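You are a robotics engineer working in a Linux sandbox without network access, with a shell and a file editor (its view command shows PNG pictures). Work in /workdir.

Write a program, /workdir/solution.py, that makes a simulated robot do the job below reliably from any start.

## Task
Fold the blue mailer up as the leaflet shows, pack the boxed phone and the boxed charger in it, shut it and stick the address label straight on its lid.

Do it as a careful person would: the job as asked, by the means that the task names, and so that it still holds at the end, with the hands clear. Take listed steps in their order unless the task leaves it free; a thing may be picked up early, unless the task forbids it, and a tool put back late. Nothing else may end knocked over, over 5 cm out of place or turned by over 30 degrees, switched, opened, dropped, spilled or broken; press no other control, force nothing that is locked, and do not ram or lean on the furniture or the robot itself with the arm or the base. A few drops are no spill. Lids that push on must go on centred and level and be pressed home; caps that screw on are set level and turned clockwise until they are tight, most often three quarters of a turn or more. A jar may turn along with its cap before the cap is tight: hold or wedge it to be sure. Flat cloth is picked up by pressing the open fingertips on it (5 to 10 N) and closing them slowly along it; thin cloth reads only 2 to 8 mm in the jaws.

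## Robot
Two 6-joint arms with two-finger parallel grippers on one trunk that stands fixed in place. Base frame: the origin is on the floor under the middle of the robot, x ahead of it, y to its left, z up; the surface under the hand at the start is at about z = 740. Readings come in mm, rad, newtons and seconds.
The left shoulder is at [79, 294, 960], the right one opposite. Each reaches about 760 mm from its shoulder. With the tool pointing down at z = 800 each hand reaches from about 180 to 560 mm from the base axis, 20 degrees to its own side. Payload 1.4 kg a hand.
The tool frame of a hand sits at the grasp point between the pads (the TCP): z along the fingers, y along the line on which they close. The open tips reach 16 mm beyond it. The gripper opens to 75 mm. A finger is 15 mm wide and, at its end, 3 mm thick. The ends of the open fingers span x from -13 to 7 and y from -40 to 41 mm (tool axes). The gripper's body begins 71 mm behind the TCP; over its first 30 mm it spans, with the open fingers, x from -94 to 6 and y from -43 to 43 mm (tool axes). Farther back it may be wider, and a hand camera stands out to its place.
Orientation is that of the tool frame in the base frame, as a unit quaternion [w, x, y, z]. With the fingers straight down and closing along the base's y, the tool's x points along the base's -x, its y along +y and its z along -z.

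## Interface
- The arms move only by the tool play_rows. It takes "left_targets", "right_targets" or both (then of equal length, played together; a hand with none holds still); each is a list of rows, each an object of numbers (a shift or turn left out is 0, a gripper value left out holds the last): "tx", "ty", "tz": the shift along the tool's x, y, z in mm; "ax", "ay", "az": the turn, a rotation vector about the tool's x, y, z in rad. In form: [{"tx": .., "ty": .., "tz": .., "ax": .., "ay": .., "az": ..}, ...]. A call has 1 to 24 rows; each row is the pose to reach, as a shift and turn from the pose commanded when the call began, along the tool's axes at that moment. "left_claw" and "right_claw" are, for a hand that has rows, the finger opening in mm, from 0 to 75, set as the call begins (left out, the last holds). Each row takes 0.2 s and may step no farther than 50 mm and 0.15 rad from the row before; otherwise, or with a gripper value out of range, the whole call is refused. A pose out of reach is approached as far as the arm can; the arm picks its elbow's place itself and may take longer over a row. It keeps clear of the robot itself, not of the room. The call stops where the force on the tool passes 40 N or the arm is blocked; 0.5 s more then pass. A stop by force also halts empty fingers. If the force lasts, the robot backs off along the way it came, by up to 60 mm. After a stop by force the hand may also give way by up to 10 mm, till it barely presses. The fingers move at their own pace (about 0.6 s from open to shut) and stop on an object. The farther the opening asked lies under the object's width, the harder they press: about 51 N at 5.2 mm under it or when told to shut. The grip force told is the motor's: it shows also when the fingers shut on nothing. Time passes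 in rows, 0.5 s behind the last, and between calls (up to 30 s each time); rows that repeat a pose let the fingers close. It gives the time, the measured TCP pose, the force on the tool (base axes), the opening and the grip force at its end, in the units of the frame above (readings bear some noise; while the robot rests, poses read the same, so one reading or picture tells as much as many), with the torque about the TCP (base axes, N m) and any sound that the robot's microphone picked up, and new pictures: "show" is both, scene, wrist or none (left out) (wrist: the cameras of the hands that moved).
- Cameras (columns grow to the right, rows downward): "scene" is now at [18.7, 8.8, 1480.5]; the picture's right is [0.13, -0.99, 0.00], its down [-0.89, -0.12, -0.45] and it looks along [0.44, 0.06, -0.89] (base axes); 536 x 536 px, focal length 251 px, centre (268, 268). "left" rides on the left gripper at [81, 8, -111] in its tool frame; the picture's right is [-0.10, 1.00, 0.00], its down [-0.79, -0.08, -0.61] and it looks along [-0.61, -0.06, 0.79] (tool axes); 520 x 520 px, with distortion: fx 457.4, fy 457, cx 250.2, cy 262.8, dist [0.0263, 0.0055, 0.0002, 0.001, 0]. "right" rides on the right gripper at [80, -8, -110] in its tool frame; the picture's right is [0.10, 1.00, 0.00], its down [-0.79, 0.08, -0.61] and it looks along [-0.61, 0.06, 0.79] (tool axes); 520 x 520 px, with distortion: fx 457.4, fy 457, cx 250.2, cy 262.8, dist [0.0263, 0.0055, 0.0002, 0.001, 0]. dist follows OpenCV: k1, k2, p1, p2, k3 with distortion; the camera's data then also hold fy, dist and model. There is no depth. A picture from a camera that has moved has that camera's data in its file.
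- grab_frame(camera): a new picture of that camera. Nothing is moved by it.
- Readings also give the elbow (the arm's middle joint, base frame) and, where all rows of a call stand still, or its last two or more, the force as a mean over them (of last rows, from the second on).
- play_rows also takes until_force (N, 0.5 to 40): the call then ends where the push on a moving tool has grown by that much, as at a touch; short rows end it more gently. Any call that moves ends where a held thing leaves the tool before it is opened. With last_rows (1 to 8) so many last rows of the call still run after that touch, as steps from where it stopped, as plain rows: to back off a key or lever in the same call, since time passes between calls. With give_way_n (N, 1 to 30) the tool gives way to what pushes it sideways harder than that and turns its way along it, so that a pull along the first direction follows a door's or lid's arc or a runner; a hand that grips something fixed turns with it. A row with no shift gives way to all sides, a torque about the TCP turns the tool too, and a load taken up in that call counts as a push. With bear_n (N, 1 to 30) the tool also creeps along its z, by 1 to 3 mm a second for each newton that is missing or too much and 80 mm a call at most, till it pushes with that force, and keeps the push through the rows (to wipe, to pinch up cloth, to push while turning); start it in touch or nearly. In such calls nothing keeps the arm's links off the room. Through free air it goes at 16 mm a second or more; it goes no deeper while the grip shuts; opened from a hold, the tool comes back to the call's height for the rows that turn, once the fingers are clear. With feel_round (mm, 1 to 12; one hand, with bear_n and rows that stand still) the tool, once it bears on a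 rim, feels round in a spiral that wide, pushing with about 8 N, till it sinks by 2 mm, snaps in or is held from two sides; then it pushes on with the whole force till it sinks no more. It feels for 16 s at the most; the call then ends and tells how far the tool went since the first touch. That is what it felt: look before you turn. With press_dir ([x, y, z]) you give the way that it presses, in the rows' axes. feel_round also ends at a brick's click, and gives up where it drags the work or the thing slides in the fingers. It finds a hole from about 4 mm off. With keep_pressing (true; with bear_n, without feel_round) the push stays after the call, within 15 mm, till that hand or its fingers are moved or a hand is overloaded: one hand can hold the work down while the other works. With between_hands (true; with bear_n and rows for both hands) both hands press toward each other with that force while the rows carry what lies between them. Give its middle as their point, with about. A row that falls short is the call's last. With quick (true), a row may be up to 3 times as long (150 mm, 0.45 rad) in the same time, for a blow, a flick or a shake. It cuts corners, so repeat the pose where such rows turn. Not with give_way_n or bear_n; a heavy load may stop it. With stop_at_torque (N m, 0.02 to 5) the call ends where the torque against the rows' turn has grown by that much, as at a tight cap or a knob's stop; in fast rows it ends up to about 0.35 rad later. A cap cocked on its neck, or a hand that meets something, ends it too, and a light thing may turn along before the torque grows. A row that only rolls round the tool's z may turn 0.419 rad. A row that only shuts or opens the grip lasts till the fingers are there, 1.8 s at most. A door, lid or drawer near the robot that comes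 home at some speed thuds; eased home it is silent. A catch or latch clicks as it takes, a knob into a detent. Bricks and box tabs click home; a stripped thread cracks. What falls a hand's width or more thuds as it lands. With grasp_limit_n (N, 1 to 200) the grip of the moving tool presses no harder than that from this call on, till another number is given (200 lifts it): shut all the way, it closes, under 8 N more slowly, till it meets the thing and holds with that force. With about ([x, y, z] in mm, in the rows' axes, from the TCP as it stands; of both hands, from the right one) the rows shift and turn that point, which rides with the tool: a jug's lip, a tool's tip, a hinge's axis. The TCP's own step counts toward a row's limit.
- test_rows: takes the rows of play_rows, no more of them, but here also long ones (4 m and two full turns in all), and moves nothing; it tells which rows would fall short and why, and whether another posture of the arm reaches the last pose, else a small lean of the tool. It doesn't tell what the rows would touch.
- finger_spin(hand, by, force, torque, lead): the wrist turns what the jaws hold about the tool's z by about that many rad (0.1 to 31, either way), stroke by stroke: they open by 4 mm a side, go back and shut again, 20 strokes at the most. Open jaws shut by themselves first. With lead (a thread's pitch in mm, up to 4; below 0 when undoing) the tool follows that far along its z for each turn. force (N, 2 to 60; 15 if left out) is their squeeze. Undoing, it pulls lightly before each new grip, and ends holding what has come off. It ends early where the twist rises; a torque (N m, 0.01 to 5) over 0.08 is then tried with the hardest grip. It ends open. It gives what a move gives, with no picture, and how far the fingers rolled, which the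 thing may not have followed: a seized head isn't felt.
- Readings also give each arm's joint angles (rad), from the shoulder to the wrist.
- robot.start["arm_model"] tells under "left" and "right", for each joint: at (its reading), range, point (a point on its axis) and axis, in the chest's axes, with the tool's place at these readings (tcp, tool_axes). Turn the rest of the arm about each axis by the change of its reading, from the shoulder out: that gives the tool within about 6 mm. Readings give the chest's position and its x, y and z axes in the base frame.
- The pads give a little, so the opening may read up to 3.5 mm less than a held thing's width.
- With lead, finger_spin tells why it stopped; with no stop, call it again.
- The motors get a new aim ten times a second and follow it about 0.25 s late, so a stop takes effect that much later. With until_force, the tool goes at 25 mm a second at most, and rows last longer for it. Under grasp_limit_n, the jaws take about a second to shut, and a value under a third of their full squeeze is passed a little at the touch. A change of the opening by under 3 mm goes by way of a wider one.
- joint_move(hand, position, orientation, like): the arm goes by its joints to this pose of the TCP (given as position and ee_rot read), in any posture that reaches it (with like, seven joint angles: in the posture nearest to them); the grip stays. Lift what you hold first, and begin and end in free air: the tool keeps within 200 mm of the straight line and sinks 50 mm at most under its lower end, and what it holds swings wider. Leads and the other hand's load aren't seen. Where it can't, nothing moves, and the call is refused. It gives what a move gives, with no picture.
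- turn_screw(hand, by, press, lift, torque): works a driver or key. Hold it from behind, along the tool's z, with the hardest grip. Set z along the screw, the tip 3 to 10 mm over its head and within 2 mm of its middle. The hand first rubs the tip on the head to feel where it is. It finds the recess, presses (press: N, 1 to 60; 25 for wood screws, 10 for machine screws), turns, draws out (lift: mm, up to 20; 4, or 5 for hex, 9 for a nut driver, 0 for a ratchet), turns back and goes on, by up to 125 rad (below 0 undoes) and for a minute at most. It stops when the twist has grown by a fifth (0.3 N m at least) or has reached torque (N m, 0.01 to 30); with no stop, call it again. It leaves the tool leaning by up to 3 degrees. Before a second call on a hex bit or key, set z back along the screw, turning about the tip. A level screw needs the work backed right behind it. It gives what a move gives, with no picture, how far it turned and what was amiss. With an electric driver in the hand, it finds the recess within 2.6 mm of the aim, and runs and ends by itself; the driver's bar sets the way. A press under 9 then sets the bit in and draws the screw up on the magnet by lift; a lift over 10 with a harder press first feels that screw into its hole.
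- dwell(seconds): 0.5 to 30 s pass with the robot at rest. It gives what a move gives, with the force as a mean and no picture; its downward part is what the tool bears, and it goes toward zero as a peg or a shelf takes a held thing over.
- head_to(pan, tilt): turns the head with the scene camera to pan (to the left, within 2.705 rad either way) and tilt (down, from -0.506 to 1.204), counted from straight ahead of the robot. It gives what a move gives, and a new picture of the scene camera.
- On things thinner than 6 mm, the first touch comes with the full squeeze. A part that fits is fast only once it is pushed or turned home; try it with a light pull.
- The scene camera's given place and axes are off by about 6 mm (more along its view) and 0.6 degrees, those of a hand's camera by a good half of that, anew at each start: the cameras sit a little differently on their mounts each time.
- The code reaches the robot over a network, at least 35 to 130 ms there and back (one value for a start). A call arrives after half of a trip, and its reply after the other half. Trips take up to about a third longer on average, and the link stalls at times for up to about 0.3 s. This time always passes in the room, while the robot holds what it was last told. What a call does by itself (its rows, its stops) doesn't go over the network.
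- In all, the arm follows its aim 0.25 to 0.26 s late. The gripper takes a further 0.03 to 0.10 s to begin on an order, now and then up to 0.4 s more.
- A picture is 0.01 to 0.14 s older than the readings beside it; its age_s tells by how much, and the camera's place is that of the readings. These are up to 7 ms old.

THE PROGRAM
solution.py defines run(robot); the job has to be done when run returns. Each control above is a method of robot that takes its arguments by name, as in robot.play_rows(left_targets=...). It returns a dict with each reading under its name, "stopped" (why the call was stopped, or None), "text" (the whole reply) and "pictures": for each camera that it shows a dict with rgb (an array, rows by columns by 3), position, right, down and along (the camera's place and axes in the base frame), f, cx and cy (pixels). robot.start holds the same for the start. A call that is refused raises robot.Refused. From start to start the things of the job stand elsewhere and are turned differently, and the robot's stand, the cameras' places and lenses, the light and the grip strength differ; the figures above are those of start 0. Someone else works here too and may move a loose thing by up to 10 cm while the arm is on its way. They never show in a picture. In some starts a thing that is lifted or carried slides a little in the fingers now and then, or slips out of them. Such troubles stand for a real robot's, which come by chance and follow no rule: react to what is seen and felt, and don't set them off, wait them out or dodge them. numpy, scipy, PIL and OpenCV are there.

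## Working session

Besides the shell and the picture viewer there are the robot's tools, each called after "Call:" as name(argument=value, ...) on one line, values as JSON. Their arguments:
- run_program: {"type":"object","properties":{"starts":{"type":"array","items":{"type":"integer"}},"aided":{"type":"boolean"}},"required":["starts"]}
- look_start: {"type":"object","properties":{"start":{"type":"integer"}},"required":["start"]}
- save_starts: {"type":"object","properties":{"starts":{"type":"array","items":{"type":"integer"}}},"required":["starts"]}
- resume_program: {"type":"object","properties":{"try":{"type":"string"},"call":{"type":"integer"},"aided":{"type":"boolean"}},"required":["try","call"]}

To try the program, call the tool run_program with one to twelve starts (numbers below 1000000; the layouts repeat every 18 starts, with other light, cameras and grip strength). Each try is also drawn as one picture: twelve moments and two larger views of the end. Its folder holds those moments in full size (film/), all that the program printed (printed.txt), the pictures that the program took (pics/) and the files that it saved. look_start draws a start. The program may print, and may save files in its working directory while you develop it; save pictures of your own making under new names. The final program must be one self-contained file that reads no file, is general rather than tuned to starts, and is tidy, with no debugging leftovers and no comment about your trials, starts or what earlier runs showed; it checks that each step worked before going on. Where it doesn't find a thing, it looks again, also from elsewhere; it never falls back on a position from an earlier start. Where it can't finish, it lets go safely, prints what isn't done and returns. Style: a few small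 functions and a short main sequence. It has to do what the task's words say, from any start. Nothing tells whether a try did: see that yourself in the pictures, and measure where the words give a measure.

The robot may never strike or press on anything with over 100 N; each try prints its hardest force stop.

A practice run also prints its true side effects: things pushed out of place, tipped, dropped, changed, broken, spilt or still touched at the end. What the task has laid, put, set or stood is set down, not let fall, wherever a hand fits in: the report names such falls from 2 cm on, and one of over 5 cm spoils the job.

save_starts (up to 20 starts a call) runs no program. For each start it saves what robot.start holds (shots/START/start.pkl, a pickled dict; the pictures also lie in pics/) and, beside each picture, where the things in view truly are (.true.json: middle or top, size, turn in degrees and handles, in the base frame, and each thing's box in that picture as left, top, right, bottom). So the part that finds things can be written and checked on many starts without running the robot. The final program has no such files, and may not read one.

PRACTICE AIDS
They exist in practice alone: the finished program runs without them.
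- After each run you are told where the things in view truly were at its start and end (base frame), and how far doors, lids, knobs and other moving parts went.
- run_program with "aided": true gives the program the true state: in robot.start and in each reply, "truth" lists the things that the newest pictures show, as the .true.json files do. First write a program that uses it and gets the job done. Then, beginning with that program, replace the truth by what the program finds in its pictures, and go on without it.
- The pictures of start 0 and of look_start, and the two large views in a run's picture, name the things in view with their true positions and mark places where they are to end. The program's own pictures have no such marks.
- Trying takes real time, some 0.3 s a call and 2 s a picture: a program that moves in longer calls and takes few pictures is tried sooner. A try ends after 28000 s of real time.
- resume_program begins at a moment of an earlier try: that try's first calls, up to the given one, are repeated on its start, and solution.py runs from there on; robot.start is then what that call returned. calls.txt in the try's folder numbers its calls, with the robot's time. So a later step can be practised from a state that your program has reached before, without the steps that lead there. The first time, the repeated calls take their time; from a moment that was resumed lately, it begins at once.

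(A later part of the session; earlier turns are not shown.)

```bash
cd /workdir; cat src/p4_fold.py
```

```text
# ---------------------------------------------------------------- holding and sliding

# Where one hand pins the mailer while the other works on its left: pose, jaws, wrench, and the height to come down from.
HOLDS = {'far wall': (at([0, -205, 3], tilt(90, 0, -30)), 66, [0, 0, -28, 0, 336, 0], 30),
         'base': (at([-10, -38, 4], tilt(90, -5, -30)), 0, [0, 3, -21], 85),
         'goods': (at([-8, -18, 42], tilt(90, -20, -30)), 0, [0, 0, -20], 50),
         'wall': (at([-10, -89.5, 66], tilt(0, 0, -35)), 0, [0, 0, -24], 30)}


def hold(cell, side, spot):
    """Pin the mailer with the hand of the other side, and return the hand of this side for the work."""
    if cell.held != (HAND[-side], spot):
        release(cell)
        T, jaws, push, height = HOLDS[spot]
        holder = Hand(cell, HAND[-side], side)
        approach(holder, shift(T, z=height), jaws)
        holder.press(T, push, within=6 + jaws / 10)
        cell.held = holder.name, spot
    return Hand(cell, HAND[side], side)


def release(cell):
    if cell.held:
        (hand, spot), cell.held = cell.held, None
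        Hand(cell, hand).lift(HOLDS[spot][3])
        stand_by(cell, hand)


def two_tips(R, gape, first, second):
    """The wrench when the fingertip on the tool's +y side and the other one exert these forces."""
    return np.r_[np.add(first, second), np.cross(R[:, 1] * gape / 2, np.subtract(first, second))]


def side_touch(cell, side, point, target):
    """How easily, and in what pose, a hand puts its shut fingertips to a point on its side of the mailer and goes along to target."""
    space, flip, best = Space(cell, HAND[side], 0), np.diag([1, side, 1, 1]), (-np.inf, None)
    space.other = space.other + 1000 * np.r_[Z, 0]
    options = [(abs(yaw) / 30 + abs(to_x) / 10 + abs(to_y - 10 - point[2] * .7) / 10, at(point, tilt(yaw, to_x, to_y)))
               for yaw, to_x, to_y in product((0, -45, 45, -90, 90), (0, -15, 15, 30), (0, 10, 25))]
    for cost, T in sorted(options, key=lambda option: option[0]):
        if 8 - cost > best[0]:
            near = np.array([flip @ shift(T, 0, y, z) @ flip for y, z in ((14, 14), (18, 34))])
            ease = min(8, space.ease(cell.mailer.pose @ near), space.ease(target @ near, fixed=True))
            best = max(best, (ease - cost, T), key=lambda option: option[0])
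    return best


def clamp(cell, target):
    """The best pair of hand poses for taking the mailer by its side edges, by its flat ears, or by its finished sides."""
    shifts, options = (0, 15, -15) if cell.seated else (0, 30, -30), []
    for x, y in [(x, 226) for x in shifts] + [(x, 140) for x in (-80, 80) if max(cell.angles['front'], cell.angles['back']) < 5]:
        eases, poses = zip(*(side_touch(cell, side, [x, 98, 22] if side in cell.seated else [x, y, 0], target) for side in (1, -1)))
        options.append((min(eases) - abs(x) / 25, poses))
    return zip((Hand(cell, HAND[side], side) for side in (1, -1)), max(options, key=lambda option: option[0])[1])


def slide_mailer(cell, target):
    """Take the mailer between the fingertips of both hands and slide it over the table to the pose target."""
    def together(path, **options):
        cell.move({hand.name: hand.path(*path(T, -1.5 * Z * (T[2, 3] < 25), hand.flip @ way @ hand.flip)) for hand, T in touches}, **options)

    def carried_by(T, down, D):
        along = apply(D, T[:3, 3]) - T[:3, 3]
        rub = down + .6 * down[2] * -along / (np.linalg.norm(along) + 3)
        return [(blend(np.eye(4), D, t) @ T, rub - 3 * blend(np.eye(4), D, t)[:3, 1]) for t in (.05, .25, .5, .75, 1)]

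    touches, way = list(clamp(cell, target)), inv(cell.mailer.pose) @ target
    for hand, T in touches:
        approach(hand, shift(T, 0, 14, 20), 0)
    together(lambda T, down, D: [shift(T, 0, 14, 6)], settle=True)
    together(lambda T, down, D: [(shift(T, 0, 13, -1), down), (shift(T, z=-1), down - Y), (T, down - 3 * Y)], step=4)
    together(carried_by, step=12, hold=1)
    for _ in range(2):
        cell.move({name: [(arm.goal, arm.wrench + np.r_[(arm.goal - arm.pose)[:2, 3] / 5, 0, NIL])] for name, arm in cell.arms.items()}, hold=1)
    cell.mailer.pose = target
    together(lambda T, down, D: [(T, down), shift(T, 0, 14, 2), shift(T, 0, 18, 25)], step=8)


# ---------------------------------------------------------------- front and back wall

def round_crease(crease, way, angle, along, off=0.):
    """The point so far along a panel that stands at this angle, and so far off its outer face."""
    c, s = np.cos(np.radians(angle)), np.sin(np.radians(angle))
    return crease + along * (c * way + s * Z) + off * (s * way - c * Z)


def bear_down(hand, way):
    """Press an overfolded wall on, so that it springs back no farther than upright."""
    for ahead, down, rows in ((4, 4.5, 0), (4.5, 8.5, 0), (6, 14, 0), (7.5, 19, 0), (8.7, 22, 3)):
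        hand.go((at(hand.tip(), hand.goal[:3, :3]), [way * ahead, 0, -down]), step=7, hold=rows)


def pry_front(cell):
    """One fingertip pins the base behind the crease while the other levers the front wall up by its edge."""
    def lever(point, lean, gape, pin=0, lift=0):
        R = tilt(-90, lean)
        return at(point, R, gape / 2), two_tips(R, 63, -(pin + lift) * Z, lift * turn(Y, lean) @ Z)

    def pivot():
        return np.r_[hand.tip(hand.arm.width / 2)[:2], 3]

    hand, start = Hand(cell, 'left'), np.radians(cell.angles['front'])
    edge = np.array([-51.6 - 63 * np.cos(start), -35 if heading(cell.mailer.pose) > 9 else 45, 3])
    T, push = lever(edge + 70.5 * X, -3.5, 75, 21, -4)
    if not cell.held:
        park(cell, 'right')
    approach(hand, shift(T, z=25), 75)
    hand.press(T, push)
    for jaws in (58, 56.7, 55.4):
        if jaws == 58 or hand.arm.grip < 8:
            hand.go(lever(edge + 64 * X, -3.5, 64, 21, -4), jaws=jaws * np.cos(.8 * start), grip=25, hold=9)
    hand.go(lever(pivot(), 1, hand.arm.width, 18, 1), lever(pivot(), 14, hand.arm.width, 14, 8), step=4)
    point, gape = pivot(), hand.arm.width
    lean = 36 if gape > 49 else 14
    hand.go(lever(point, lean, gape, 11, 6.4), jaws=43 if cell.angles['front'] > 5 else 52, grip=24, step=6)
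    hand.go(lever(point + Z, lean, hand.arm.width + 6), jaws=hand.arm.width + 6)
    hand.go(lever(point + 8 * Z, lean, 70), lever(point + 70 * Z, 20, 70), jaws=70, step=12)


# By the back wall's angle: the fingertip along it, to the left and off it; the hand's tilt; the push across, along and to the right.
BACK_SWEEP = ((12, 178, 54, 20, 0, -20, 45, .1, 0, .2), (28, 178, 46, 20, 0, -18, 58, .8, 0, .7),
              (45, 178, 44, 15, 0, -8, 58, 1, 0, .5), (65, 178, 46, 10, 0, 0, 52, 1, 0, .2),
              (88, 170, 45, 7, 10, 5, 42, 1, .5, 0), (105, 145, 30, 6, 55, 14, 28, 1, 1, 0),
              (120, 90, 20, 5, 70, 18, 20, 1, 1.5, 0), (135, 58, 20, 5, 70, 12, 15, 1, 1.5, 0))


def behind_lid(angle, effort=1.):
    along, y, off, yaw, to_x, to_y, across, inward, right = lookup(angle, BACK_SWEEP)
    return (at(round_crease([51.6, y, 1.5], X, angle, along, off), tilt(yaw, to_x, to_y)),
            effort * (round_crease(NIL, X, angle, -inward, -400 / along * across) - right * Y))


def raise_back(cell):
    """Press on the started front wall, which rocks the lid off the table; reach under it and swing it up."""
    def rocker(x, lean, jaw, front, rear):
        R = turn(Y, lean) @ tilt(90, 0, -15)
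        return at([x, 0, 3], R, jaw), two_tips(R, 74, -front * Z, -rear * Z)

    release(cell)
    holder, hand = Hand(cell, 'right'), Hand(cell, 'left')
    T, push = rocker(-99, -14, 37.5, 7, 0)
    approach(holder, shift(T, z=25), 75)
    holder.go(shift(T, z=25), settle=True)
    holder.go(T, (T, push), step=5)
    hand.travel(at(round_crease([51.6, 105, 1.5], X, 12, 180, 28), tilt(0, -25, 30)), 0)
    hand.go(hand.goal, settle=True)
    hand.go(behind_lid(12, 0), step=12)
    holder.go(rocker(-99, -4, 37.5, 7, 2), rocker(-25, 6, -37.5, 0, 22), step=3)
    hand.go(*map(behind_lid, (28, 45, 65, 88)), step=12, hold=1)
    hand.go(behind_lid(65, .4), behind_lid(45, 0), behind_lid(35, 0), step=15)
    cell.angles['back'] = 39
    holder.lift()
    T, jaws, push, height = HOLDS['far wall']
    holder.travel(shift(T, z=height), jaws)
    cell.mailer.pose = track(cell, [View(cell, 'scene'), View(cell, 'right')], ENDS)[0]
    holder.press(T, push, within=13)
    cell.held = 'right', 'far wall'


def at_front(point, lean, jaw=0):
    """The tool frame that puts the lower corner of a fingertip on a point, with the jaws across the front wall."""
    R = turn(Y, lean) @ tilt(-90, 0, 30)
    return at(point - 6 * R[:, 0], R, jaw)


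def on_front(angle, along, off=0., y=10):
    return round_crease([-51.6, y, 1.5], -X, angle, along, off)


def fork_front(hand, start):
    """Take the started front wall between the closing fingers, turn it in over the base and let it back."""
    def fork(angle):
        lean = -3 * (90 - angle) / (90 - start)
        slant = np.radians(angle - lean)
        point = on_front(angle, 63, 1.5) - depth * turn(Y, lean) @ Z
        return at_front(point, lean, -min(gape - 8, (depth * np.cos(slant) + 3) / np.sin(slant)) / 2), [0, 0, -5, 0, 200, 0]

    edge, inner = on_front(start, 63, 1.5), on_front(start, max(10, 63 - 22 / np.sin(np.radians(start))), -1.5)
    gape = inner[0] - edge[0] + 8
    depth = edge[2] - inner[2] - 2 + .05 * gape
    hand.travel(shift(at_front(inner, -3, gape / 2), z=30), gape)
    hand.press(at_front(inner, -3, gape / 2), -5 * Z)
    hand.go((fork(start)[0], -6 * Z), jaws=0, grip=25, hold=5)
    for angles in ((35, 45), (60, 75, 90)):
        hand.go(*[fork(max(angle, start)) for angle in angles], step=5.5)
    hand.go(*[(at_front(on_front(90 + lean, 63 - depth), lean), [0, 0, -6, 0, 200, 0]) for lean in (10, 20, 36)], jaws=0, grip=50, step=8)
    hand.go((at_front(on_front(115, 38, 2), 22, -12.5), [1, 0, -1]), jaws=25, step=6, hold=1)
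    hand.go(*[at_front(on_front(*spot), lean, -12.5) for *spot, lean in ((100, 38, 2, 10, 10), (75, 42, 3, 14, 0), (52, 52, 4, 22, 0))], step=10)


def fold_front(cell):
    """Bring the front wall up, sweep it in over the base and press it down."""
    hand, start = hold(cell, 1, 'far wall'), max(cell.angles['front'], 15)
    if start < 45:
        fork_front(hand, start)
    else:
        T = at_front(on_front(start - 12, 52, 4, 22), 0, -12.5)
        hand.travel(shift(T, z=40), 25)
        hand.go(T, step=12)
    hand.go(hand.goal, settle=True)
    hand.go(*[(at_front(on_front(angle, 54, 2, 22), lean, -12.5), [ahead, 0, -down])
              for angle, lean, ahead, down in ((72, 0, .5, 0), (92, 3, 1, .5), (110, 5, 1.3, 1.3), (128, 5, 1.5, 3))], step=8)
    bear_down(hand, 1)
    hand.go(hand.pose, *[at([x, 21, z], hand.goal[:3, :3]) for x, z in ((-11, 43), (-35, 53), (-59, 57), (-55, 99))], jaws=33, step=12)


def fold_back(cell):
    """Swing the lid over the base and press the back wall down."""
    hand, start = hold(cell, 1, 'far wall'), min(cell.angles['back'], 85)
    hand.travel(shift(behind_lid(start - 6)[0], y=62), 0)
    hand.go(behind_lid(start - 6, 0), step=15)
    hand.go(*[behind_lid(angle) for angle in (45, 65, 88, 105, 115) if angle > start], step=12)
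    hand.go(behind_lid(120, .7), (behind_lid(135)[0], [-1.5, 0, -2.5]), step=7)
    bear_down(hand, -1)
    hand.go(hand.pose)
    hand.go(*[behind_lid(angle, 0) for angle in (135, 120, 105, 88)], shift(behind_lid(88)[0], 25), step=20)


# ---------------------------------------------------------------- ears and side walls

# By an ear's angle: that of its wall, which gives way, and the hand's tilt at the back and at the front.
EAR_SWEEP = ((-34, 78, 20, 15, 42, 60, -22, 37), (-12, 78, 20, 15, 44, 60, -22, 38), (15, 82, 20, 10, 45, 60, -24, 40),
             (40, 85, 20, 2, 47, 60, -25, 40), (55, 86, 20, -4, 47, 60, -25, 40), (72, 83, 20, -10, 48, 60, -25, 40),
             (95, 76, 20, -15, 50, 60, -24, 40), (120, 68, 20, -20, 50, 60, -20, 40), (140, 63, 20, -25, 50, 60, -15, 40),
             (155, 60, 20, -25, 50, 60, -13, 40), (168, 58, 20, -25, 50, 60, -13, 40))


def fold_ear(cell, wall, side):
    """Sweep an ear round with the shut fingertips, nearly onto its wall."""
    right_wall(cell, wall, side)
    hand, end, ear, path = hold(cell, side, 'base'), ENDS[wall], (wall + ' ear', 1), []
    for angle, leaning, *tilts in EAR_SWEEP:
        panel = folded({wall: leaning, ear: angle})[ear]
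        T = at(apply(panel, [end * 69, 126 if angle < 80 else 123, -6]), tilt(*tilts[:3] if end > 0 else tilts[3:]))
        path.append((shift(T, z=max(0, 20 - apply(T, 16 * Z)[2])), (1.4 * (angle > 0) + .6 * (30 < angle < 60)) * panel[:3, 2]))
    hand.travel(shift(path[0][0], 0, 35, 15), 0)
    hand.go(path[0], step=12, settle=True)
    hand.go(path[1], step=8)
    for T, push in path[2:7]:
        hand.follow(T, push, within=5)
    hand.go(*path[7:], step=6)
    hand.go(*[shift(hand.goal, -end * x, y, z) for x, y, z in (NIL, (25, -3, 8), (40, 20, 45))], step=20)
    cell.angles.update({wall: 60, (wall + ' ear', side): 85})
    right_wall(cell, wall, side)


def right_wall(cell, wall, side, least=73):
    """Bring a wall that was pushed out upright again, the back one by the lid's wing."""
    if cell.angles[wall] < least:
        hand, end = hold(cell, side, 'base'), ENDS[wall]
        T = at([54, 122, 122], tilt(0, -14, 20)) if end > 0 else at([-64, 60, 48], tilt(30, -10, 25))
        hand.travel(shift(T, end * (20 + T[2, 3] / 45 * (90 - cell.angles[wall])), 2), 0)
        hand.go((T, -1.5 * end * X), step=12)
        hand.go(shift(T, 18 * end, 2), shift(T, 18 * end, 40, 15), step=20)
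        cell.angles[wall] = 83


def squeeze(hand, T, back, grip):
    """Shut the jaws on a flap and its wall, and let the flap spring back toward x by back."""
    hand.go(T, jaws=0, grip=grip, step=4, hold=9)
    hand.go(shift(T, back), jaws=44, hold=2)


def start_side(hand):
    """Push along the inner wall and lift its far edge by the friction of one pad, until its crease has given."""
    def edge(angle, inward, up):
        return at(round_crease([-27, 160, 0], Y, angle, 63.3), tilt(0, 0, 9), 15), round_crease(NIL, Y, angle, -inward, -up)

    def swung():
        _, y, z = hand.tip(15) - crease
        return np.degrees(np.arctan2(z, y)), np.hypot(y, z)

    T = edge(0, 0, 0)[0]
    for push in (9.5, 10.5, 8.5, 11.5):
        hand.travel(shift(T, 0, 12, 25), 30)
        hand.go(shift(T, 0, 12, 6), step=12, settle=True)
        hand.go((shift(T, 0, 12, -1), -4 * Z), (T, [0, -3, -4]), (T, [0, -push, -4]), (T, [0, -push, -1]), step=4)
        crease = hand.tip(15) - [0, 63.3, 1.5]
        hand.go(edge(6, push, 1), edge(16, push, 1.8), edge(28, min(push, 9.5), 2.3), edge(42, 8.3, 2), step=5)
        for angle in range(46, 72, 4):
            if swung()[0] < 49:
                hand.go(edge(angle, 7.5, 1.9), step=5)
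        lifted = swung()[1] > 55
        hand.go(hand.pose, shift(hand.pose, 0, 12, 16), step=12)
        if lifted:
            return
    raise Trouble('the side does not come off the table')


# Paths of the pushing fingertip at a side: its place (y, z), the hand's lean, and the push (y, z).
BY_EDGE = ((225, 4, -8, 10, -4, .3), (221, 25, -12, 10, -3.6, .3), (208, 45, -16, 11, -2.8, .3), (191, 62, -21, 13, -2.2, .3),
           (176, 75, -25, 16, -2, .3), (156, 90, -25, 20, -1.8, .3), (135, 102, -25, 22, -1.7, 0), (112, 109, -25, 24, -1.6, -.3),
           (95, 111, -25, 24, -1.5, -.5), (122, 102, -25, 27, -.5, 0), (140, 82, -25, 30, 0, 0))
BY_CREASE = ((178, 4, -20, 36, 0, 0), (163, 6, -20, 36, -3, .5), (160, 22, -22, 35, -3, 1.5), (152, 40, -25, 33, -2.5, 1.5))
UPRIGHT = ((141, 64, -25, 30, 0, 0), (124, 75, -25, 27, -1, .3), (108, 81, -25, 22, -1.5, .3), (93, 82.5, -25, 18, -2, 0))
TAKE_AGAIN = ((102, 110, -25, 30, 0, 0), (102, 78, -25, 30, 0, 0), (45, 77, -25, 30, -2, 0))
ROLL_DOWN = ((77, 62, -25, 18, -1.5, -6), (77, 52, -25, 10, -1, -9), (77, 42, -25, 5, -.5, -8), (77, 28, -20, 0, 0, -5))


def side_path(rows, gape):
    return [(at([-16, y, z], tilt(0, to_x, to_y), -gape / 2), [0, *push]) for y, z, to_x, to_y, *push in rows]


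def raise_side(hand, rows):
    """Reach under a started side and swing it up; then set the inner finger just above its top and push it upright."""
    path = side_path(rows, 0)
    hand.travel(shift(path[0][0], 0, 14, 20), 0)
    hand.go(shift(path[0][0], y=10), step=12, settle=True)
    hand.go(path[0], step=3)
    hand.go(*path[1:], step=10)
    path = side_path(UPRIGHT, 28)
    hand.go(path[0], jaws=28, step=12, settle=True)
    hand.go(*path[1:], step=8, hold=1)


def bend_top(hand):
    """Roll the inner wall over with the inner finger, which bears so close to the top crease that this one gives."""
    def finger(angle, force):
        return at(round_crease(crease, Y, angle, 18), tilt(0, -25, 18), -14), round_crease(NIL, Y, angle, -force / 8, -force)

    crease, force, last = np.array([-16, 95.5, 64.6]), 3, 180
    for _ in range(16):
        _, y, z = hand.tip(-14) - crease
        angle = max(105, np.degrees(np.arctan2(z, y)) % 360)
        if angle > 178:
            break
        force, last = min(force + 2 * (angle < last + 6), 12), angle
        if angle < 135 and force > 5 and not 14.5 < np.hypot(y, z) < 23:
            hand.go(shift(finger(90, 0)[0], 0, 12, -1), step=8, settle=True)
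            force = 5
        hand.go(finger(angle + 7, force), step=4)


def fold_side(cell, side):
    """Raise the outer wall and fold the inner wall over the ears; a side that has sprung back is taken between both fingers."""
    for wall in ENDS:
        right_wall(cell, wall, side, 73 if cell.seated else 90)
    hand, (outer, top, inner) = hold(cell, side, 'base'), (cell.angles[name, side] for name in SIDE_PARTS)
    if outer > 30 and top + inner > 60:
        path = side_path(TAKE_AGAIN, 60)
        hand.travel(path[0][0], 60)
        hand.go(*path[1:], step=8)
        hand.go(*side_path([(61, 67, -25, 30, -1.5, 0)], 40), jaws=40, step=8, hold=1)
    else:
        if outer + (top + inner) / 2 < 6:
            start_side(hand)
        raise_side(hand, BY_CREASE if top + inner > 35 else BY_EDGE)
        bend_top(hand)
    path = side_path(ROLL_DOWN, 18)
    hand.go(path[0], jaws=18, step=6, hold=1)
    hand.go(path[1], step=5)
    hand.go(*path[2:], step=5)
    if seat_wall(hand):
        cell.seated.add(side)
        cell.angles.update({(name, side): angle for name, angle in SEATED.items()})
        look(cell, ENDS)
        T = at([-14, 90, 68], tilt(0, -20))
        hand.travel(shift(T, z=20), 0)
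        hand.press(T, -22 * Z, within=9)
        hand.lift()


def seat_wall(hand):
    """Hold the doubled wall lightly and drag its inner half down; returns whether the tab has clicked into the base."""
    cell, T = hand.cell, at([-29, 90, 26], tilt(0, -11))
    cell.heard = ''
    for _ in range(3):
        hand.go(shift(T, 0, -3, -5), jaws=18, step=4)
        hand.go((T, 3 * Z), jaws=10.5, step=4, hold=3)
        if not 12.5 < hand.arm.width < 20:
            break
    for jaws, out, down in ((10.5, 7, 18), (10.5, 9, 23), (9.7, 3, 24), (9.2, 3, 26)):
        if 'click' not in cell.heard:
            drag = np.array([4, out, -down, 24 * out, 0, 0])
            hand.go(T, jaws=15, hold=2)
            hand.go(T, jaws=jaws, hold=6)
            hand.go((T, drag * [0, 1, 0, 1, 0, 0]), step=3)
            hand.go((T, drag), (shift(T, z=-4), drag), step=3, hold=2)
            hand.go(hand.pose)
    hand.go(hand.pose, jaws=max(22, min(hand.arm.width + 10, 75)), hold=1)
    hand.go(shift(hand.pose, -8, 0, 55), step=25)
    return 'click' in cell.heard


# ---------------------------------------------------------------- the lid

def fold_wing(cell, side):
    """Sweep the wing round with the rear finger, then squeeze it flat against the lid."""
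    def sweep(angle):
        x, along, push = lookup(angle, ((-30, 62, 38, 0), (0, 54, 38, 1.2), (20, 45, 38, 2.2), (60, 45, 37, 2.2),
                                        (100, 49, 36, 2.2), (140, 50, 34, 1.8)))
        swung = turn(Z, angle)
        return at([x, 82.5, 108] + swung @ [5, along, 0], R, -31), -push * swung[:, 0]

    hand, R = hold(cell, side, 'goods'), tilt(-90, 0, 50)
    hand.travel(shift(sweep(-28)[0], 0, 60, 25), 62)
    hand.go(sweep(-28)[0], step=15, settle=True)
    for angles in ((0, 15, 30), (45, 60), (80, 100), (120, 140)):
        hand.go(*map(sweep, angles), step=7)
    squeeze(hand, at([51, 58, 108], R), -14, 30)
    hand.go(hand.goal @ frame(p=-75 * Z), step=15)


def fold_tuck(cell):
    """Pinch the flap at the top of the upright lid and roll it forward."""
    def pinch(tuck, back, lid, push):
        T = folded({'back': back, 'lid': lid, 'tuck': tuck})['tuck'] @ at([249, -35, 1.5], R)
        return T, [push, 0, 0, 0, -150 * (push > 0), 0]

    hold(cell, -1, 'wall')
    hand, fingers = Hand(cell, 'right'), np.array([-1, 1, 0]) / np.sqrt(2)
    R, start = np.c_[np.cross(Z, fingers), Z, fingers], np.clip(cell.angles['tuck'], 0, 45)
    T = pinch(start, 87, 0, 0)[0]
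    hand.travel(shift(T, 0, -60, 35), 50)
    hand.go(T, step=15, settle=True)
    hand.go(T, jaws=0, grip=45, hold=4)
    hand.go(pinch(max(start, 20), 85, -2, .7), pinch(50, 83, -6, 1.5), step=8)
    hand.go(pinch(75, 83, -9, 2), pinch(98, 83, -12, 2), step=8)
    hand.go(pinch(75, 86, -3, 0), pinch(55, 90, 0, 0), step=10)
    hand.go(hand.goal, jaws=40, hold=2)
    hand.go(hand.goal @ frame(p=-50 * Z), step=15)


def shut_lid(cell):
    """Swing the lid down from behind, curl its flap in with the front finger, and steer the flap into the box."""
    def panels(lid, tuck=0):
        return folded({'back': 91, 'lid': lid - 1, 'tuck': tuck})

    def on_lid(lid, lean, gape, to_y=-27):
        return at(apply(panels(lid)['lid'], [198, 38, -1.5]), tilt(90, -lean, to_y), -gape / 2)

    def on_both(lid, tuck, along):
        span = apply(panels(lid)['lid'], [198, 38, -1.5]) - apply(panels(lid, tuck)['tuck'], [215 + along, 38, -.5])
        return on_lid(lid, np.degrees(np.arctan2(span[2], span[0])), np.linalg.norm(span)), np.linalg.norm(span)

    def shove(lid, force):
        return force * panels(lid)['lid'][:3, 2]

    for side in (1, -1):
        if cell.angles['wing', side] < 81 and cell.angles['lid'] < 15:
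            fold_wing(cell, side)
            stand_by(cell, HAND[side])
    hold(cell, -1, 'wall')
    hand, start = Hand(cell, 'right'), np.clip(cell.angles['lid'] + cell.angles['back'] - 90, 0, 50)
    hand.travel(shift(on_lid(start - 24, 10, 0, -30), 6, 0, 75), 0)
    hand.go(on_lid(start - 24, 10, 0, -30), step=15, settle=True)
    hand.go(*[(on_lid(lid, lean, 0), shove(lid, force)) for lid, lean, force in ((0, 8, 1), (15, 5, 2.5), (30, 0, 2.8), (40, -8, 2.5))
              if lid >= min(start, 40)], step=10)
    push = hand.follow(on_lid(40, -10, 28), shove(40, 1.5), tries=1, jaws=28)
    push = hand.follow(on_lid(40, -10, 54), push, jaws=54)
    for tuck, along in ((58, 42), (70, 41), (82, 40), (94, 39), (106, 38), (116, 36)):
        T, gape = on_both(42, tuck, along)
        push = hand.follow(T, push + .8 * panels(42, tuck)['tuck'][:3, 2], jaws=gape)
    for lid in (50, 58, 65):
        push = hand.follow(on_both(lid, 116, 36)[0], push)
    T, gape = on_both(71, 113, 29)
    hand.follow(T, push, jaws=gape)
    hand.go((on_lid(73, 30, 46), shove(73, 2.8) + 1.5 * X), jaws=46, step=8)
    hand.go((on_lid(75, 5, 60), shove(75, 3)), jaws=60, step=8)
    hand.go((on_lid(82, 0, 60), shove(82, 4)), (on_lid(90, -3, 60, -35), shove(90, 6)), step=6)
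    hand.go((hand.goal, shove(90, 12)), step=4, hold=2)
    hand.lift(40)


def square_lid(cell):
    """Press on the shut lid and draw it toward the front, until the back wall stands upright."""
    hold(cell, -1, 'wall')
    hand, T = Hand(cell, 'right'), at([10, 0, LID_TOP], tilt(90, 0, -30))
    hand.travel(shift(T, z=25), 0)
    hand.press(T, [-3, 0, -10])
    hand.go((shift(T, -5), [-7, 0, -13]), step=2, hold=2)
    hand.lift()
```

```bash
cd /workdir; sed -n '/^=== 8/,$p' runs/102_start166/log.txt | cut -c1-260 | head -70
```

```text
=== 8 fold the left back ear (call 412, clock 793, real 935, cpu 30) M[378 35 -5.6] lfe=88 F=82 rfe=89 lbe=-8 B=83 rbe=90 rw=12 Tk=-3
413 release/lift:583             l [-11.4  36.3  88.8] e[1.9 0.4 0.5] w0 g43 r4 | M[378 34 -5.6] lfe=88 F=82 rfe=89 lbe=-8 B=83 rbe=90 rw=12
414 stand_by/travel:514          l [-30.8  28.9 126.2] e[ 0.6 -3.7  1.9] w0 g44 r6 | M[378 34 -5.6] lfe=88 F=82 rfe=89 lbe=-8 B=83 rbe=90 rw=12
415 stand_by/travel:515          l [ -2.9 193.1 231.6] e[-0.9 -0.4 -1.7] w75 g0 r4 | M[378 34 -5.0] lfe=88 F=82 rfe=89 lbe=-8 B=83 rbe=90 rw=12
417 travel/travel:515            r [ -9.5 -41.1  85.3] e[ 0.5 -3.1 -3.7] w0 g44 r3 | M[378 34 -5.6] lfe=88 F=82 rfe=89 lbe=-8 B=83 rbe=90 rw=12
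419   TRACK ['s', 'r'] err [-0.5 -0.2 0.1] lfe:82/88 ro:-5/0 (0.1s)
421 hold/press:574               r [-12.1 -38.9   7. ] e[-2.1 -0.9 -3. ] w0 g44 r7 | M[378 34 -5.5] lfe=88 F=82 rfe=89 lbe=-8 B=83 rbe=90 rw=12
422 hold/press:575               r [-17.  -40.4   3. ] e[-7.  -2.4 -1. ] w0 g44 r17 | M[378 34 -5.5] lfe=88 F=82 rfe=89 lbe=-8 B=83 rbe=90 rw=12
423 hold/press:579               r [-11.4 -37.7  14.5] e[-1.4  0.3 -1.5] w0 g44 r3 | M[378 34 -5.6] lfe=88 F=82 rfe=89 lbe=-8 B=83 rbe=90 rw=12
425 hold/press:574               r [ -5.4 -35.    9.6] e[-0.3  1.3 -0.4] w0 g44 r4 | M[378 34 -5.6] lfe=88 F=82 rfe=89 lbe=-8 B=83 rbe=90 rw=12
426 hold/press:575               r [ -8.  -35.    2.8] e[-2.9  1.3 -1.2] w0 g44 r15 | M[378 34 -5.6] lfe=88 F=82 rfe=89 lbe=-8 B=83 rbe=90 rw=12
   TROUBLE a pose lies beyond the left arm
427 recover/let_go:1808          r [ -6.9 -35.7   3. ] e[ 1.1 -0.6  0.2] w0 g44 r19 | M[378 34 -5.6] lfe=88 F=82 rfe=89 lbe=-8 B=83 rbe=90 rw=12
428 release/lift:583             r [ -3.7 -36.1  87.7] e[ 3.1 -0.4 -0.3] w0 g44 r3 | M[378 34 -5.6] lfe=88 F=82 rfe=89 lbe=-8 B=83 rbe=90 rw=12
429 stand_by/travel:514          r [-25.5 -34.4 123.8] e[ 0.2  1.3 -0. ] w0 g44 r4 | M[378 34 -5.6] lfe=88 F=82 rfe=89 lbe=-8 B=83 rbe=90 rw=12
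430 stand_by/travel:515          r [  35.6 -192.1  230.8] e[ 1.  -1.7 -2.5] w75 g0 r7 | M[378 34 -5.0] lfe=88 F=82 rfe=89 lbe=-8 B=83 rbe=90 rw=12
433   TRACK ['s', 'l', 'r'] err [1.0 -0.9 -0.5] lt:4/0 li:3/0 lbe:-8/-8 B:83/83 ro:-3/0 rt:4/-0 rbe:93/90 rw:6/12 (0.6s)
435 travel/travel:515            r [-11.1 -41.   85.8] e[-1.1 -3.  -3.2] w0 g44 r4 | M[378 34 -5.6] lfe=88 F=82 rfe=89 lbe=-8 B=83 rbe=90 rw=12
437   TRACK ['s', 'r'] err [-0.1 -0.3 0.1] lfe:82/88 ro:-5/0 rt:3/-0 rw:6/12 (0.1s)
439 hold/press:574               r [-11.4 -38.9   6.7] e[-1.4 -0.9 -3.3] w0 g44 r3 | M[378 34 -5.5] lfe=88 F=82 rfe=89 lbe=-8 B=83 rbe=90 rw=12
440 hold/press:575               r [-16.3 -39.7   2.7] e[-6.3 -1.7 -1.3] w0 g43 r18 | M[378 34 -5.5] lfe=88 F=82 rfe=89 lbe=-8 B=83 rbe=90 rw=12
441 hold/press:579               r [ -8.8 -36.8  16.5] e[1.2 1.2 0.5] w0 g44 r3 | M[378 34 -5.5] lfe=88 F=82 rfe=89 lbe=-8 B=83 rbe=90 rw=12
443 hold/press:574               r [ -6.6 -37.8   8.2] e[-1.  -1.  -1.8] w0 g43 r1 | M[378 34 -5.5] lfe=88 F=82 rfe=89 lbe=-8 B=83 rbe=90 rw=12
444 hold/press:575               r [-11.7 -39.9   2.7] e[-6.1 -3.1 -1.3] w0 g43 r18 | M[378 34 -5.6] lfe=88 F=82 rfe=89 lbe=-8 B=83 rbe=90 rw=12
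   TROUBLE a pose lies beyond the left arm
445 recover/let_go:1808          r [-11.4 -41.    3.1] e[ 0.4 -1.1  0.4] w0 g44 r13 | M[378 34 -5.6] lfe=88 F=82 rfe=89 lbe=-8 B=83 rbe=90 rw=12
446 release/lift:583             r [ -8.6 -41.3  88.9] e[ 2.7 -0.3  0.8] w0 g44 r3 | M[378 34 -5.6] lfe=88 F=82 rfe=89 lbe=-8 B=83 rbe=90 rw=12
447 stand_by/travel:514          r [-23.3 -39.5 112.9] e[0.4 1.  0.8] w0 g43 r3 | M[378 34 -5.6] lfe=88 F=82 rfe=89 lbe=-8 B=83 rbe=90 rw=12
449 stand_by/travel:515          r [  36.3 -190.6  230. ] e[ 1.5 -0.2 -3.3] w75 g0 r2 | M[378 34 -6.0] lfe=88 F=82 rfe=89 lbe=-8 B=83 rbe=90 rw=12
452   TRACK ['s', 'l', 'r'] err [0.9 -0.2 0.5] lt:4/0 li:4/0 lbe:-7/-8 B:82/83 ro:-3/0 rt:3/-0 rbe:93/90 (0.8s)
454 travel/travel:515            r [-10.8 -42.4  86.1] e[-0.8 -4.4 -2.9] w0 g44 r4 | M[378 34 -5.6] lfe=88 F=82 rfe=89 lbe=-8 B=83 rbe=90 rw=12
456   TRACK ['s', 'r'] err [-0.1 -0.3 0.1] lfe:82/88 lo:-3/0 lt:4/0 ro:-5/0 rt:3/-0 (0.1s)
458 hold/press:574               r [ -9.5 -37.5   9.5] e[ 0.5  0.5 -0.5] w0 g44 r5 | M[378 34 -5.6] lfe=88 F=82 rfe=89 lbe=-8 B=83 rbe=90 rw=12
459 hold/press:575               r [-13.3 -37.1   3. ] e[-3.3  0.9 -1. ] w0 g44 r14 | M[378 34 -5.6] lfe=88 F=82 rfe=89 lbe=-8 B=83 rbe=90 rw=12
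   TROUBLE a pose lies beyond the left arm
460 recover/let_go:1808          r [-12.6 -37.8   3.3] e[ 0.7 -0.7  0.4] w0 g43 r13 | M[378 34 -5.6] lfe=88 F=82 rfe=89 lbe=-8 B=83 rbe=90 rw=12
461 release/lift:583             r [-10.7 -38.3  88.3] e[ 1.9 -0.5 -0. ] w0 g44 r3 | M[378 34 -5.6] lfe=88 F=82 rfe=89 lbe=-8 B=83 rbe=90 rw=12
462 stand_by/travel:514          r [-25.3 -36.4 113.2] e[-0.4  0.9  0.8] w0 g44 r5 | M[378 34 -5.6] lfe=88 F=82 rfe=89 lbe=-8 B=83 rbe=90 rw=12
464 stand_by/travel:515          r [  35.1 -190.1  231. ] e[ 0.3  0.3 -2.3] w75 g0 r6 | M[378 34 -6.0] lfe=88 F=82 rfe=89 lbe=-8 B=83 rbe=90 rw=12
467   TRACK ['s', 'l', 'r'] err [1.0 -0.8 0.5] lfe:84/88 lo:-4/0 lt:5/0 li:4/0 lbe:-8/-8 B:83/83 ro:-3/0 rt:4/-0 rbe:93/90 ri:3/0 rw:6/12 (0.7s)
469 travel/travel:515            r [-11.  -41.6  84.9] e[-1.  -3.6 -4.1] w0 g44 r2 | M[378 34 -5.6] lfe=88 F=82 rfe=89 lbe=-8 B=83 rbe=90 rw=12
471   TRACK ['s', 'r'] err [0.0 -0.4 0.1] lfe:81/88 lo:-3/0 lt:4/0 ro:-6/0 rt:3/-0 rw:6/12 (0.1s)
473 hold/press:574               r [-11.2 -39.5   7.1] e[-1.2 -1.5 -2.9] w0 g44 r5 | M[378 34 -5.6] lfe=88 F=82 rfe=89 lbe=-8 B=83 rbe=90 rw=12
474 hold/press:575               r [-16.4 -40.3   2.9] e[-6.4 -2.3 -1.1] w0 g43 r16 | M[378 34 -5.4] lfe=88 F=82 rfe=89 lbe=-8 B=83 rbe=90 rw=12
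475 hold/press:579               r [ -8.4 -38.1  16.1] e[ 1.6 -0.1  0.1] w0 g44 r3 | M[378 35 -5.4] lfe=88 F=82 rfe=89 lbe=-8 B=83 rbe=90 rw=12
477 hold/press:574               r [ -3.9 -38.6   8.1] e[ 1.7 -2.2 -1.9] w0 g44 r3 | M[378 35 -5.4] lfe=88 F=82 rfe=89 lbe=-8 B=83 rbe=90 rw=12
478 hold/press:575               r [-10.  -38.6   3.1] e[-4.5 -2.2 -0.9] w0 g43 r18 | M[378 35 -5.5] lfe=88 F=82 rfe=89 lbe=-8 B=83 rbe=90 rw=12
   TROUBLE a pose lies beyond the left arm
479 recover/let_go:1808          r [ -9.3 -39.8   3.1] e[ 0.7 -1.1  0.1] w0 g44 r13 | M[378 35 -5.5] lfe=88 F=82 rfe=89 lbe=-8 B=83 rbe=90 rw=12
480 release/lift:583             r [ -7.6 -40.2  89.5] e[ 1.7 -0.4  1.3] w0 g44 r3 | M[378 35 -5.6] lfe=88 F=82 rfe=89 lbe=-8 B=83 rbe=90 rw=12
481 stand_by/travel:514          r [-28.6 -38.1 124.4] e[-0.4  1.6  0.5] w0 g44 r3 | M[378 35 -5.6] lfe=88 F=82 rfe=89 lbe=-8 B=83 rbe=90 rw=12
482 stand_by/travel:515          r [  35.4 -191.   230.5] e[ 0.4 -0.6 -2.8] w75 g0 r2 | M[378 35 -6.0] lfe=88 F=82 rfe=89 lbe=-8 B=83 rbe=90 rw=12
485   TRACK ['s', 'l', 'r'] err [1.0 -1.3 0.5] lo:-4/0 lt:6/0 li:5/0 lbe:-8/-8 B:83/83 ro:-4/0 rt:4/-0 ri:4/0 (0.7s)
487 travel/travel:515            r [-11.9 -41.2  84.6] e[-1.9 -3.2 -4.4] w0 g41 r4 | M[378 35 -5.6] lfe=88 F=82 rfe=89 lbe=-8 B=83 rbe=90 rw=12
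489   TRACK ['s', 'r'] err [0.2 -0.8 0.1] lfe:82/88 lo:-4/0 lt:4/0 li:3/0 ro:-6/0 rt:3/-0 ri:3/0 (0.2s)
491 hold/press:574               r [-10.5 -36.3   9.6] e[-0.5  1.7 -0.4] w0 g41 r6 | M[378 35 -5.5] lfe=88 F=82 rfe=89 lbe=-8 B=83 rbe=90 rw=12
492 hold/press:575               r [-14.2 -36.5   2.9] e[-4.2  1.5 -1.1] w0 g42 r15 | M[378 35 -5.5] lfe=88 F=82 rfe=89 lbe=-8 B=83 rbe=90 rw=12
   TROUBLE a pose lies beyond the left arm
493 recover/let_go:1808          r [-13.6 -37.6   3. ] e[ 0.6 -1.1  0.1] w0 g41 r14 | M[378 35 -5.5] lfe=88 F=82 rfe=89 lbe=-8 B=83 rbe=90 rw=12
494 release/lift:583             r [-12.  -39.1  88.6] e[ 1.7 -1.6  0.6] w0 g40 r4 | M[378 35 -5.6] lfe=88 F=82 rfe=89 lbe=-8 B=83 rbe=90 rw=12
495 stand_by/travel:514          r [-25.9 -36.6 113.4] e[0.1 0.5 1.4] w0 g41 r4 | M[378 35 -5.6] lfe=88 F=82 rfe=89 lbe=-8 B=83 rbe=90 rw=12
497 stand_by/travel:515          r [  35.5 -191.8  231.8] e[ 0.5 -1.5 -1.5] w75 g0 r2 | M[378 35 -6.0] lfe=88 F=82 rfe=89 lbe=-8 B=83 rbe=90 rw=12
500   TRACK ['s', 'l', 'r'] err [1.0 -1.7 0.4] lo:-4/0 lt:6/0 li:5/0 lbe:-8/-8 B:83/83 ro:-3/0 rt:4/-0 rbe:93/90 ri:4/0 rw:6/12 (0.6s)
502 travel/travel:515            r [-11.5 -39.9  86. ] e[-1.5 -1.9 -3. ] w0 g44 r3 | M[378 35 -5.6] lfe=88 F=82 rfe=89 lbe=-8 B=83 rbe=90 rw=12
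504   TRACK ['s', 'r'] err [0.2 -1.0 0.1] lfe:81/88 lo:-4/0 lt:4/0 li:3/0 ro:-6/0 rt:3/-0 rw:6/12 (0.1s)
506 hold/press:574               r [ -8.7 -35.8  10.5] e[1.3 2.2 0.5] w0 g44 r4 | M[378 35 -5.5] lfe=88 F=82 rfe=89 lbe=-8 B=83 rbe=90 rw=12
507 hold/press:575               r [-12.3 -37.6   3.1] e[-2.3  0.4 -0.9] w0 g44 r14 | M[378 35 -5.5] lfe=88 F=82 rfe=89 lbe=-8 B=83 rbe=90 rw=12
   TROUBLE a pose lies beyond the left arm
508 recover/let_go:1808          r [-11.6 -38.3   3.5] e[ 0.7 -0.7  0.4] w0 g44 r13 | M[378 35 -5.5] lfe=88 F=82 rfe=89 lbe=-8 B=83 rbe=90 rw=12
509 release/lift:583             r [ -8.9 -37.3  89.8] e[2.7 1.  1.3] w0 g44 r3 | M[378 35 -5.6] lfe=88 F=82 rfe=89 lbe=-8 B=83 rbe=90 rw=12
```

```bash
cd /workdir; cat src/p2_world.py
```

```text
# ---------------------------------------------------------------- the things

def blank():
    """Each panel's parent, a point of its crease, the way it runs from there, and its outline on the flat blank.

    The mailer's frame lies under the middle of its base, with x toward the lid; the card is 3 mm thick.
    """
    whole = {'base': (None, 0, 1, [(-51.6, 93.2), (51.6, 93.2)]),
             'front': ('base', -51.6, -1, [(-104.2, 3.5), (-107, 8.3), (-114.6, 10.7), (-114.6, 90), (-51.6, 90)]),
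             'back': ('base', 51.6, 1, [(51.6, 90), (114.2, 90)]),
             'lid': ('back', 114.2, 1, [(114.2, 82.5), (215, 82.5)]),
             'tuck': ('lid', 215, 1, [(215, 77.3), (251, 77.3), (261, 74.3), (268, 67.3), (271, 57)])}
    panels = {name: (parent, x * X, way * X, np.array(half + [(a, -b) for a, b in half[::-1]]))
              for name, (parent, x, way, half) in whole.items()}
    for s in (1, -1):
        for name, parent, outline in (
                ('front ear', 'front', [(-112.8, 90), (-111.5, 112), (-98, 137), (-58, 137), (-54.5, 132), (-55, 90)]),
                ('back ear', 'back', [(55, 90), (54.5, 132), (58, 137), (98, 137), (111.5, 112), (112.8, 90)]),
                ('wing', 'lid', [(116, 82.5), (120.3, 97), (127.3, 110.5), (139.5, 124), (158, 136), (188.3, 136), (207.2, 82.5)]),
                ('outer', 'base', [(-53, 93.2), (-53, 156.3), (53, 156.3), (53, 93.2)]),
                ('top', ('outer', s), [(-48.4, 156.3), (-48.2, 163), (48.2, 163), (48.4, 156.3)]),
                ('inner', ('top', s), [(-48.2, 163), (-46, 223.3), (46, 223.3), (48.2, 163)])):
            panels[name, s] = (parent, outline[0][1] * s * Y, s * Y, (np.array(outline) * [1, s])[::s])
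    return panels


PANELS = blank()
BOUNDS = np.array([[[*outline.min(0), 0], [*outline.max(0), 3]] for *_, outline in PANELS.values()])
ENDS = {'back': 1, 'front': -1}
SIDE_PARTS = 'outer', 'top', 'inner'
SEATED = {'outer': 89.6, 'top': 88, 'inner': 91, 'front ear': 89.4, 'back ear': 89.4}     # the angles of a finished side
GOODS = {'phone': (128, 56, 19), 'charger': (78, 46, 20)}
LABEL, FEEDER_TOP, LID_TOP = (80, 60, 0), 75, 63.5
LABEL_SPOT = -21        # how far left of the lid's middle the leaflet shows the label


def folded(angles):
    """The frame that takes each panel from the flat blank to where it is at these angles."""
    frames = {}
    for name, (parent, point, way, _) in PANELS.items():
        R, pivot = turn(way[1] * X - way[0] * Y, angles.get(name, 0)), point + 1.5 * Z
        frames[name] = frames.get(parent, np.eye(4)) @ frame(R, pivot - R @ pivot)
    return frames


class Thing:
    """Something on the table; its pose, once it is found, lies under its middle, with x along its length."""

    def __init__(self, name, size=None, pose=None):
        self.name, self.size, self.pose = name, size, pose
        self.sure = self.placed = False     # whether it has been seen since it was last handled, and seen in its final place


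class Cell(Rig):
    """The arms, and what is known of everything around them."""

    def __init__(self, robot):
        super().__init__(robot)
        self.mailer, self.label = Thing('mailer'), Thing('label', LABEL)
        self.goods = [Thing(name, size) for name, size in GOODS.items()]
        self.angles = dict.fromkeys(list(PANELS)[1:], 0.)
        self.scene_error, self.held, self.seated, self.leeway = np.zeros(6), None, set(), 0
        self.corner = self.leaflet = self.front = self.feeder = self.place = None

    def surroundings(self):
        """The robot's own plate and pole, the walls of the room, and the leaflet."""
        return [PLATE, block(np.eye(4), [-50, -50, 873], [50, 50, 1500], 50),
                *(block(on_table(*self.corner, yaw), [0, -2000, 0], [500, 2000, 2000], 38) for yaw in (45, -45)),
                block(on_table(self.leaflet, self.corner[1]) @ frame(turn(Y, 22)), [0, -250, 0], [200, 250, 260], 15)]

    def eased(self, hand, T):
        """The tool frame T, leant a little about the fingertips if that keeps the arm off its limits and its surroundings."""
        def strain(T):
            room = clearance(blocks, arm.balls(ik(hand, T), 40))
            return max(10 - 100 * arm.slack(T), 0) + np.maximum(-9 - room, 0).sum() / 4

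        arm, blocks = self.arms[hand], stack(self.surroundings())
        for _ in range(12):
            if strain(T) > 0:
                T = min((at(apply(T, 16 * Z), turn(axis, way) @ T[:3, :3]) for axis in (X, Y, Z) for way in (-2, 2)), key=strain)
        return T

    def blocks(self, without=None):
        blocks = [block(np.eye(4), [-2000, -2000, 0], [2000, 2000, TABLE], 12), *self.surroundings()]
        if without is not self.label:
            blocks += [block(self.feeder, [-21, -62, -FEEDER_TOP], [105, 62, 0], 15), block(self.feeder, [-40, -30, -3], [40, 30, 10], 26)]
        blocks += [block(good.pose, np.multiply(good.size, [-.5, -.5, 0]), np.multiply(good.size, [.5, .5, 1]), 12)
                   for good in self.goods if good is not without and not good.placed]
        return blocks + [block(self.mailer.pose @ T, *bounds, max(12, apply(T, bounds)[:, 2].max() / 7))
                         for T, bounds in zip(folded(self.angles).values(), BOUNDS)]


# ---------------------------------------------------------------- getting about

FOLDED = -.35, 1.85, 1.4, 1.57, 0       # the joints of an arm that is out of the way, but for the first
# Places to try on a way: so far back along the fingers, then so far ahead, to the hand's own side, and up.
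DETOURS = ((0, 0, 0, 40), (0, 0, 0, 90), (0, 0, 0, 160), (45, 0, 0, 0), (110, 0, 0, 0), (0, 0, 90, 0), (0, -40, 0, 70),
           (30, 0, 130, 60), (30, -80, 40, 110), (30, -60, 200, 40), (60, -40, 120, 170))


class Space:
    """What one arm has to keep clear of."""

    def __init__(self, cell, hand, width, without=None):
        self.hand, self.arm, self.width = hand, cell.arms[hand], width
        self.blocks, self.other = stack(cell.blocks(without)), cell.arms[OTHER[hand]].shape

    def room(self, q):
        """The room that is left to each obstacle, beyond what is wanted, at joint angles q."""
        balls = self.arm.balls(q, self.width)
        apart = cdist(balls[:, :3], self.other[:, :3]) - balls[:, 3:] - self.other[:, 3]
        shoulder = np.linalg.norm(balls[:-12, :3] - [60, 300 * SIDE[self.hand], 940], axis=1).min() - 105
        return np.r_[clearance(self.blocks, balls), shoulder, apart.min() - 25, apart[2 * len(FINGER):, 2 * len(FINGER):].min() - 50]

    def ease(self, poses, fixed=False):
        """How well the arm reaches all these poses, among all things or the fixed ones: above 0 if it does, 20 at best."""
        reach = 100 * min(margin(self.hand, T, self.arm.error[:6]) for T in poses) - 4
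        return reach - 100 if reach < 0 else min(20, reach, *(self.room(ik(self.hand, T))[:8 if fixed else None].min() + 8 for T in poses))

    def route(self, start, goal):
        """Joint angles to pass from one tool frame to another: the shortest way that leaves the most room."""
        spots = [shift(T @ frame(p=-back * Z), x, y * SIDE[self.hand], z) for T in (start, goal) for back, x, y, z in DETOURS]
        nodes = np.array([ik(self.hand, T) for T in [start, goal] + [T for T in spots if margin(self.hand, T) > .03]])
        cost, tried = 350 * cdist(nodes, nodes) + 30, set()
        while True:
            came, way = shortest_path(cost, indices=0, return_predecessors=True)[1], [1]
            while way[0]:
                way.insert(0, came[way[0]])
            new = set(zip(way, way[1:])) - tried
            if not new:
                return nodes[way]
            for a, b in new:
                cost[a, b] += 6 * sum((np.minimum(self.room(q), 0) ** 2).sum() for q in between(nodes[a], nodes[b], .055))
            tried |= new


def between(a, b, step):
    return np.linspace(a, b, int(np.linalg.norm(b - a) / step) + 2)[1:]


def travel(cell, hand, T, jaws=None, force=NIL, without=None):
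    """Take a hand to T through free air, slowly where it is tight; the jaws change where there is the most room."""
    arm = cell.arms[hand]
    if margin(hand, T) < -.05:
        raise Trouble(f'a pose lies beyond the {hand} arm')
    cell.regain(arm)
    space = Space(cell, hand, max(arm.width, jaws or 0), without)
    nodes = space.route(arm.goal, T)
    joints = [nodes[0]]
    for a, b in zip(nodes, nodes[1:]):
        tight = min(space.room(q).min() for q in between(a, b, .1)) < 10
        joints += [*between(a, b, .06 if tight else .11), b]
    path = [(fk(hand, q), np.r_[force, NIL]) for q in joints[:-1]]
    change = 0 if jaws is None or abs(jaws - arm.width) < 3 else int(np.argmax([min(space.room(q).min(), 15) for q in joints[:-1]]))
    if change:
        cell.move({hand: path[:change]}, step=48)
    cell.move({hand: path[change:]}, step=48, jaws=jaws, hold=max(0, 3 + change - len(path)))


def park(cell, hand):
    travel(cell, hand, fk(hand, [0, *FOLDED]))


def fold_away(cell, bearing):
    """Turn both arms, folded up, to a bearing: at -1.2 they are out of the head camera's sight."""
    for hand, arm in cell.arms.items():
        for first in [arm.q[0] / 2] * bool(arm.q[1] > -.2) + [bearing]:
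            cell.swing(hand, fk(hand, [first, *FOLDED]))


def aim_camera(hand, target, R, distance):
    """The tool frame, turned by R, whose camera has the target in plain view at this distance."""
    return frame(R, target - R @ ([81, 8 * SIDE[hand], -111] + distance * np.array([-.45, 0, .89])))


class Hand:
    """A hand that is moved in the frame of a thing; with side -1 that frame is mirrored, left for right."""

    def __init__(self, cell, name, side=1, thing=None):
        self.cell, self.name, self.arm, self.thing = cell, name, cell.arms[name], thing or cell.mailer
        self.flip = np.diag([1., side, 1, 1])

    def world(self, T):
        return self.cell.eased(self.name, self.thing.pose @ self.flip @ T @ self.flip)

    def local(self, T):
        return self.flip @ inv(self.thing.pose) @ T @ self.flip

    @property
    def pose(self):
        return self.local(self.arm.pose)

    @property
    def goal(self):
        return self.local(self.arm.goal)

    def tip(self, jaw=0):
        return apply(self.pose, [0, jaw, 16])

    def path(self, *items):
        """Poses, each alone or paired with the force (and torque) that the fingertips are to exert, in the base frame."""
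        R = (self.thing.pose @ self.flip)[:3, :3]
        pairs = [item if isinstance(item, tuple) else (item, NIL) for item in items]
        return [(self.world(T), np.r_[R @ push[:3], self.flip[1, 1] * R @ np.r_[push, NIL][3:6]]) for T, push in pairs]

    def go(self, *items, **options):
        self.cell.move({self.name: self.path(*items)}, **options)

    def travel(self, T, jaws=None, **options):
        travel(self.cell, self.name, self.world(T), jaws, **options)

    def press(self, T, push, within=6):
        """Lower the fingertips to T and bear on them; if they land too far off, do it again with that allowed for."""
        push, spot = np.array(push, float), apply(T, 16 * Z)
        for last in (False, False, True):
            self.go(shift(T, z=6), step=10, settle=True)
            self.go(shift(T, z=-1), (shift(T, z=-1), .15 * push), (T, .4 * push), (T, push), step=3.5)
            miss = (self.tip() - spot)[:2]
            if last or np.linalg.norm(miss) < within:
                break
            self.go(T, shift(T, z=12), step=6)
            T = shift(T, *np.clip(-.7 * miss, -7, 7))

    def lift(self, height=25):
        self.go(self.pose, shift(self.pose, z=8), shift(self.pose, z=height), step=15)

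    def follow(self, T, push, tries=3, within=2.2, **options):
        """Move to T against springy card, pushing harder for what the tips still miss; returns the push."""
        for _ in range(tries):
            self.go((T, push), step=8, **options)
            miss, options = apply(T, 16 * Z) - self.tip(), {}
            if np.linalg.norm(miss) < within:
                break
            arms = levers(self.name, self.arm.q)[:, :3] @ (self.thing.pose @ self.flip)[:3, :3]
            push = push + np.linalg.solve(arms.T @ (arms / STIFF[:, None]) / 1.5 + np.eye(3), miss)
            push /= max(1, np.linalg.norm(push) / 12)
        return push
```

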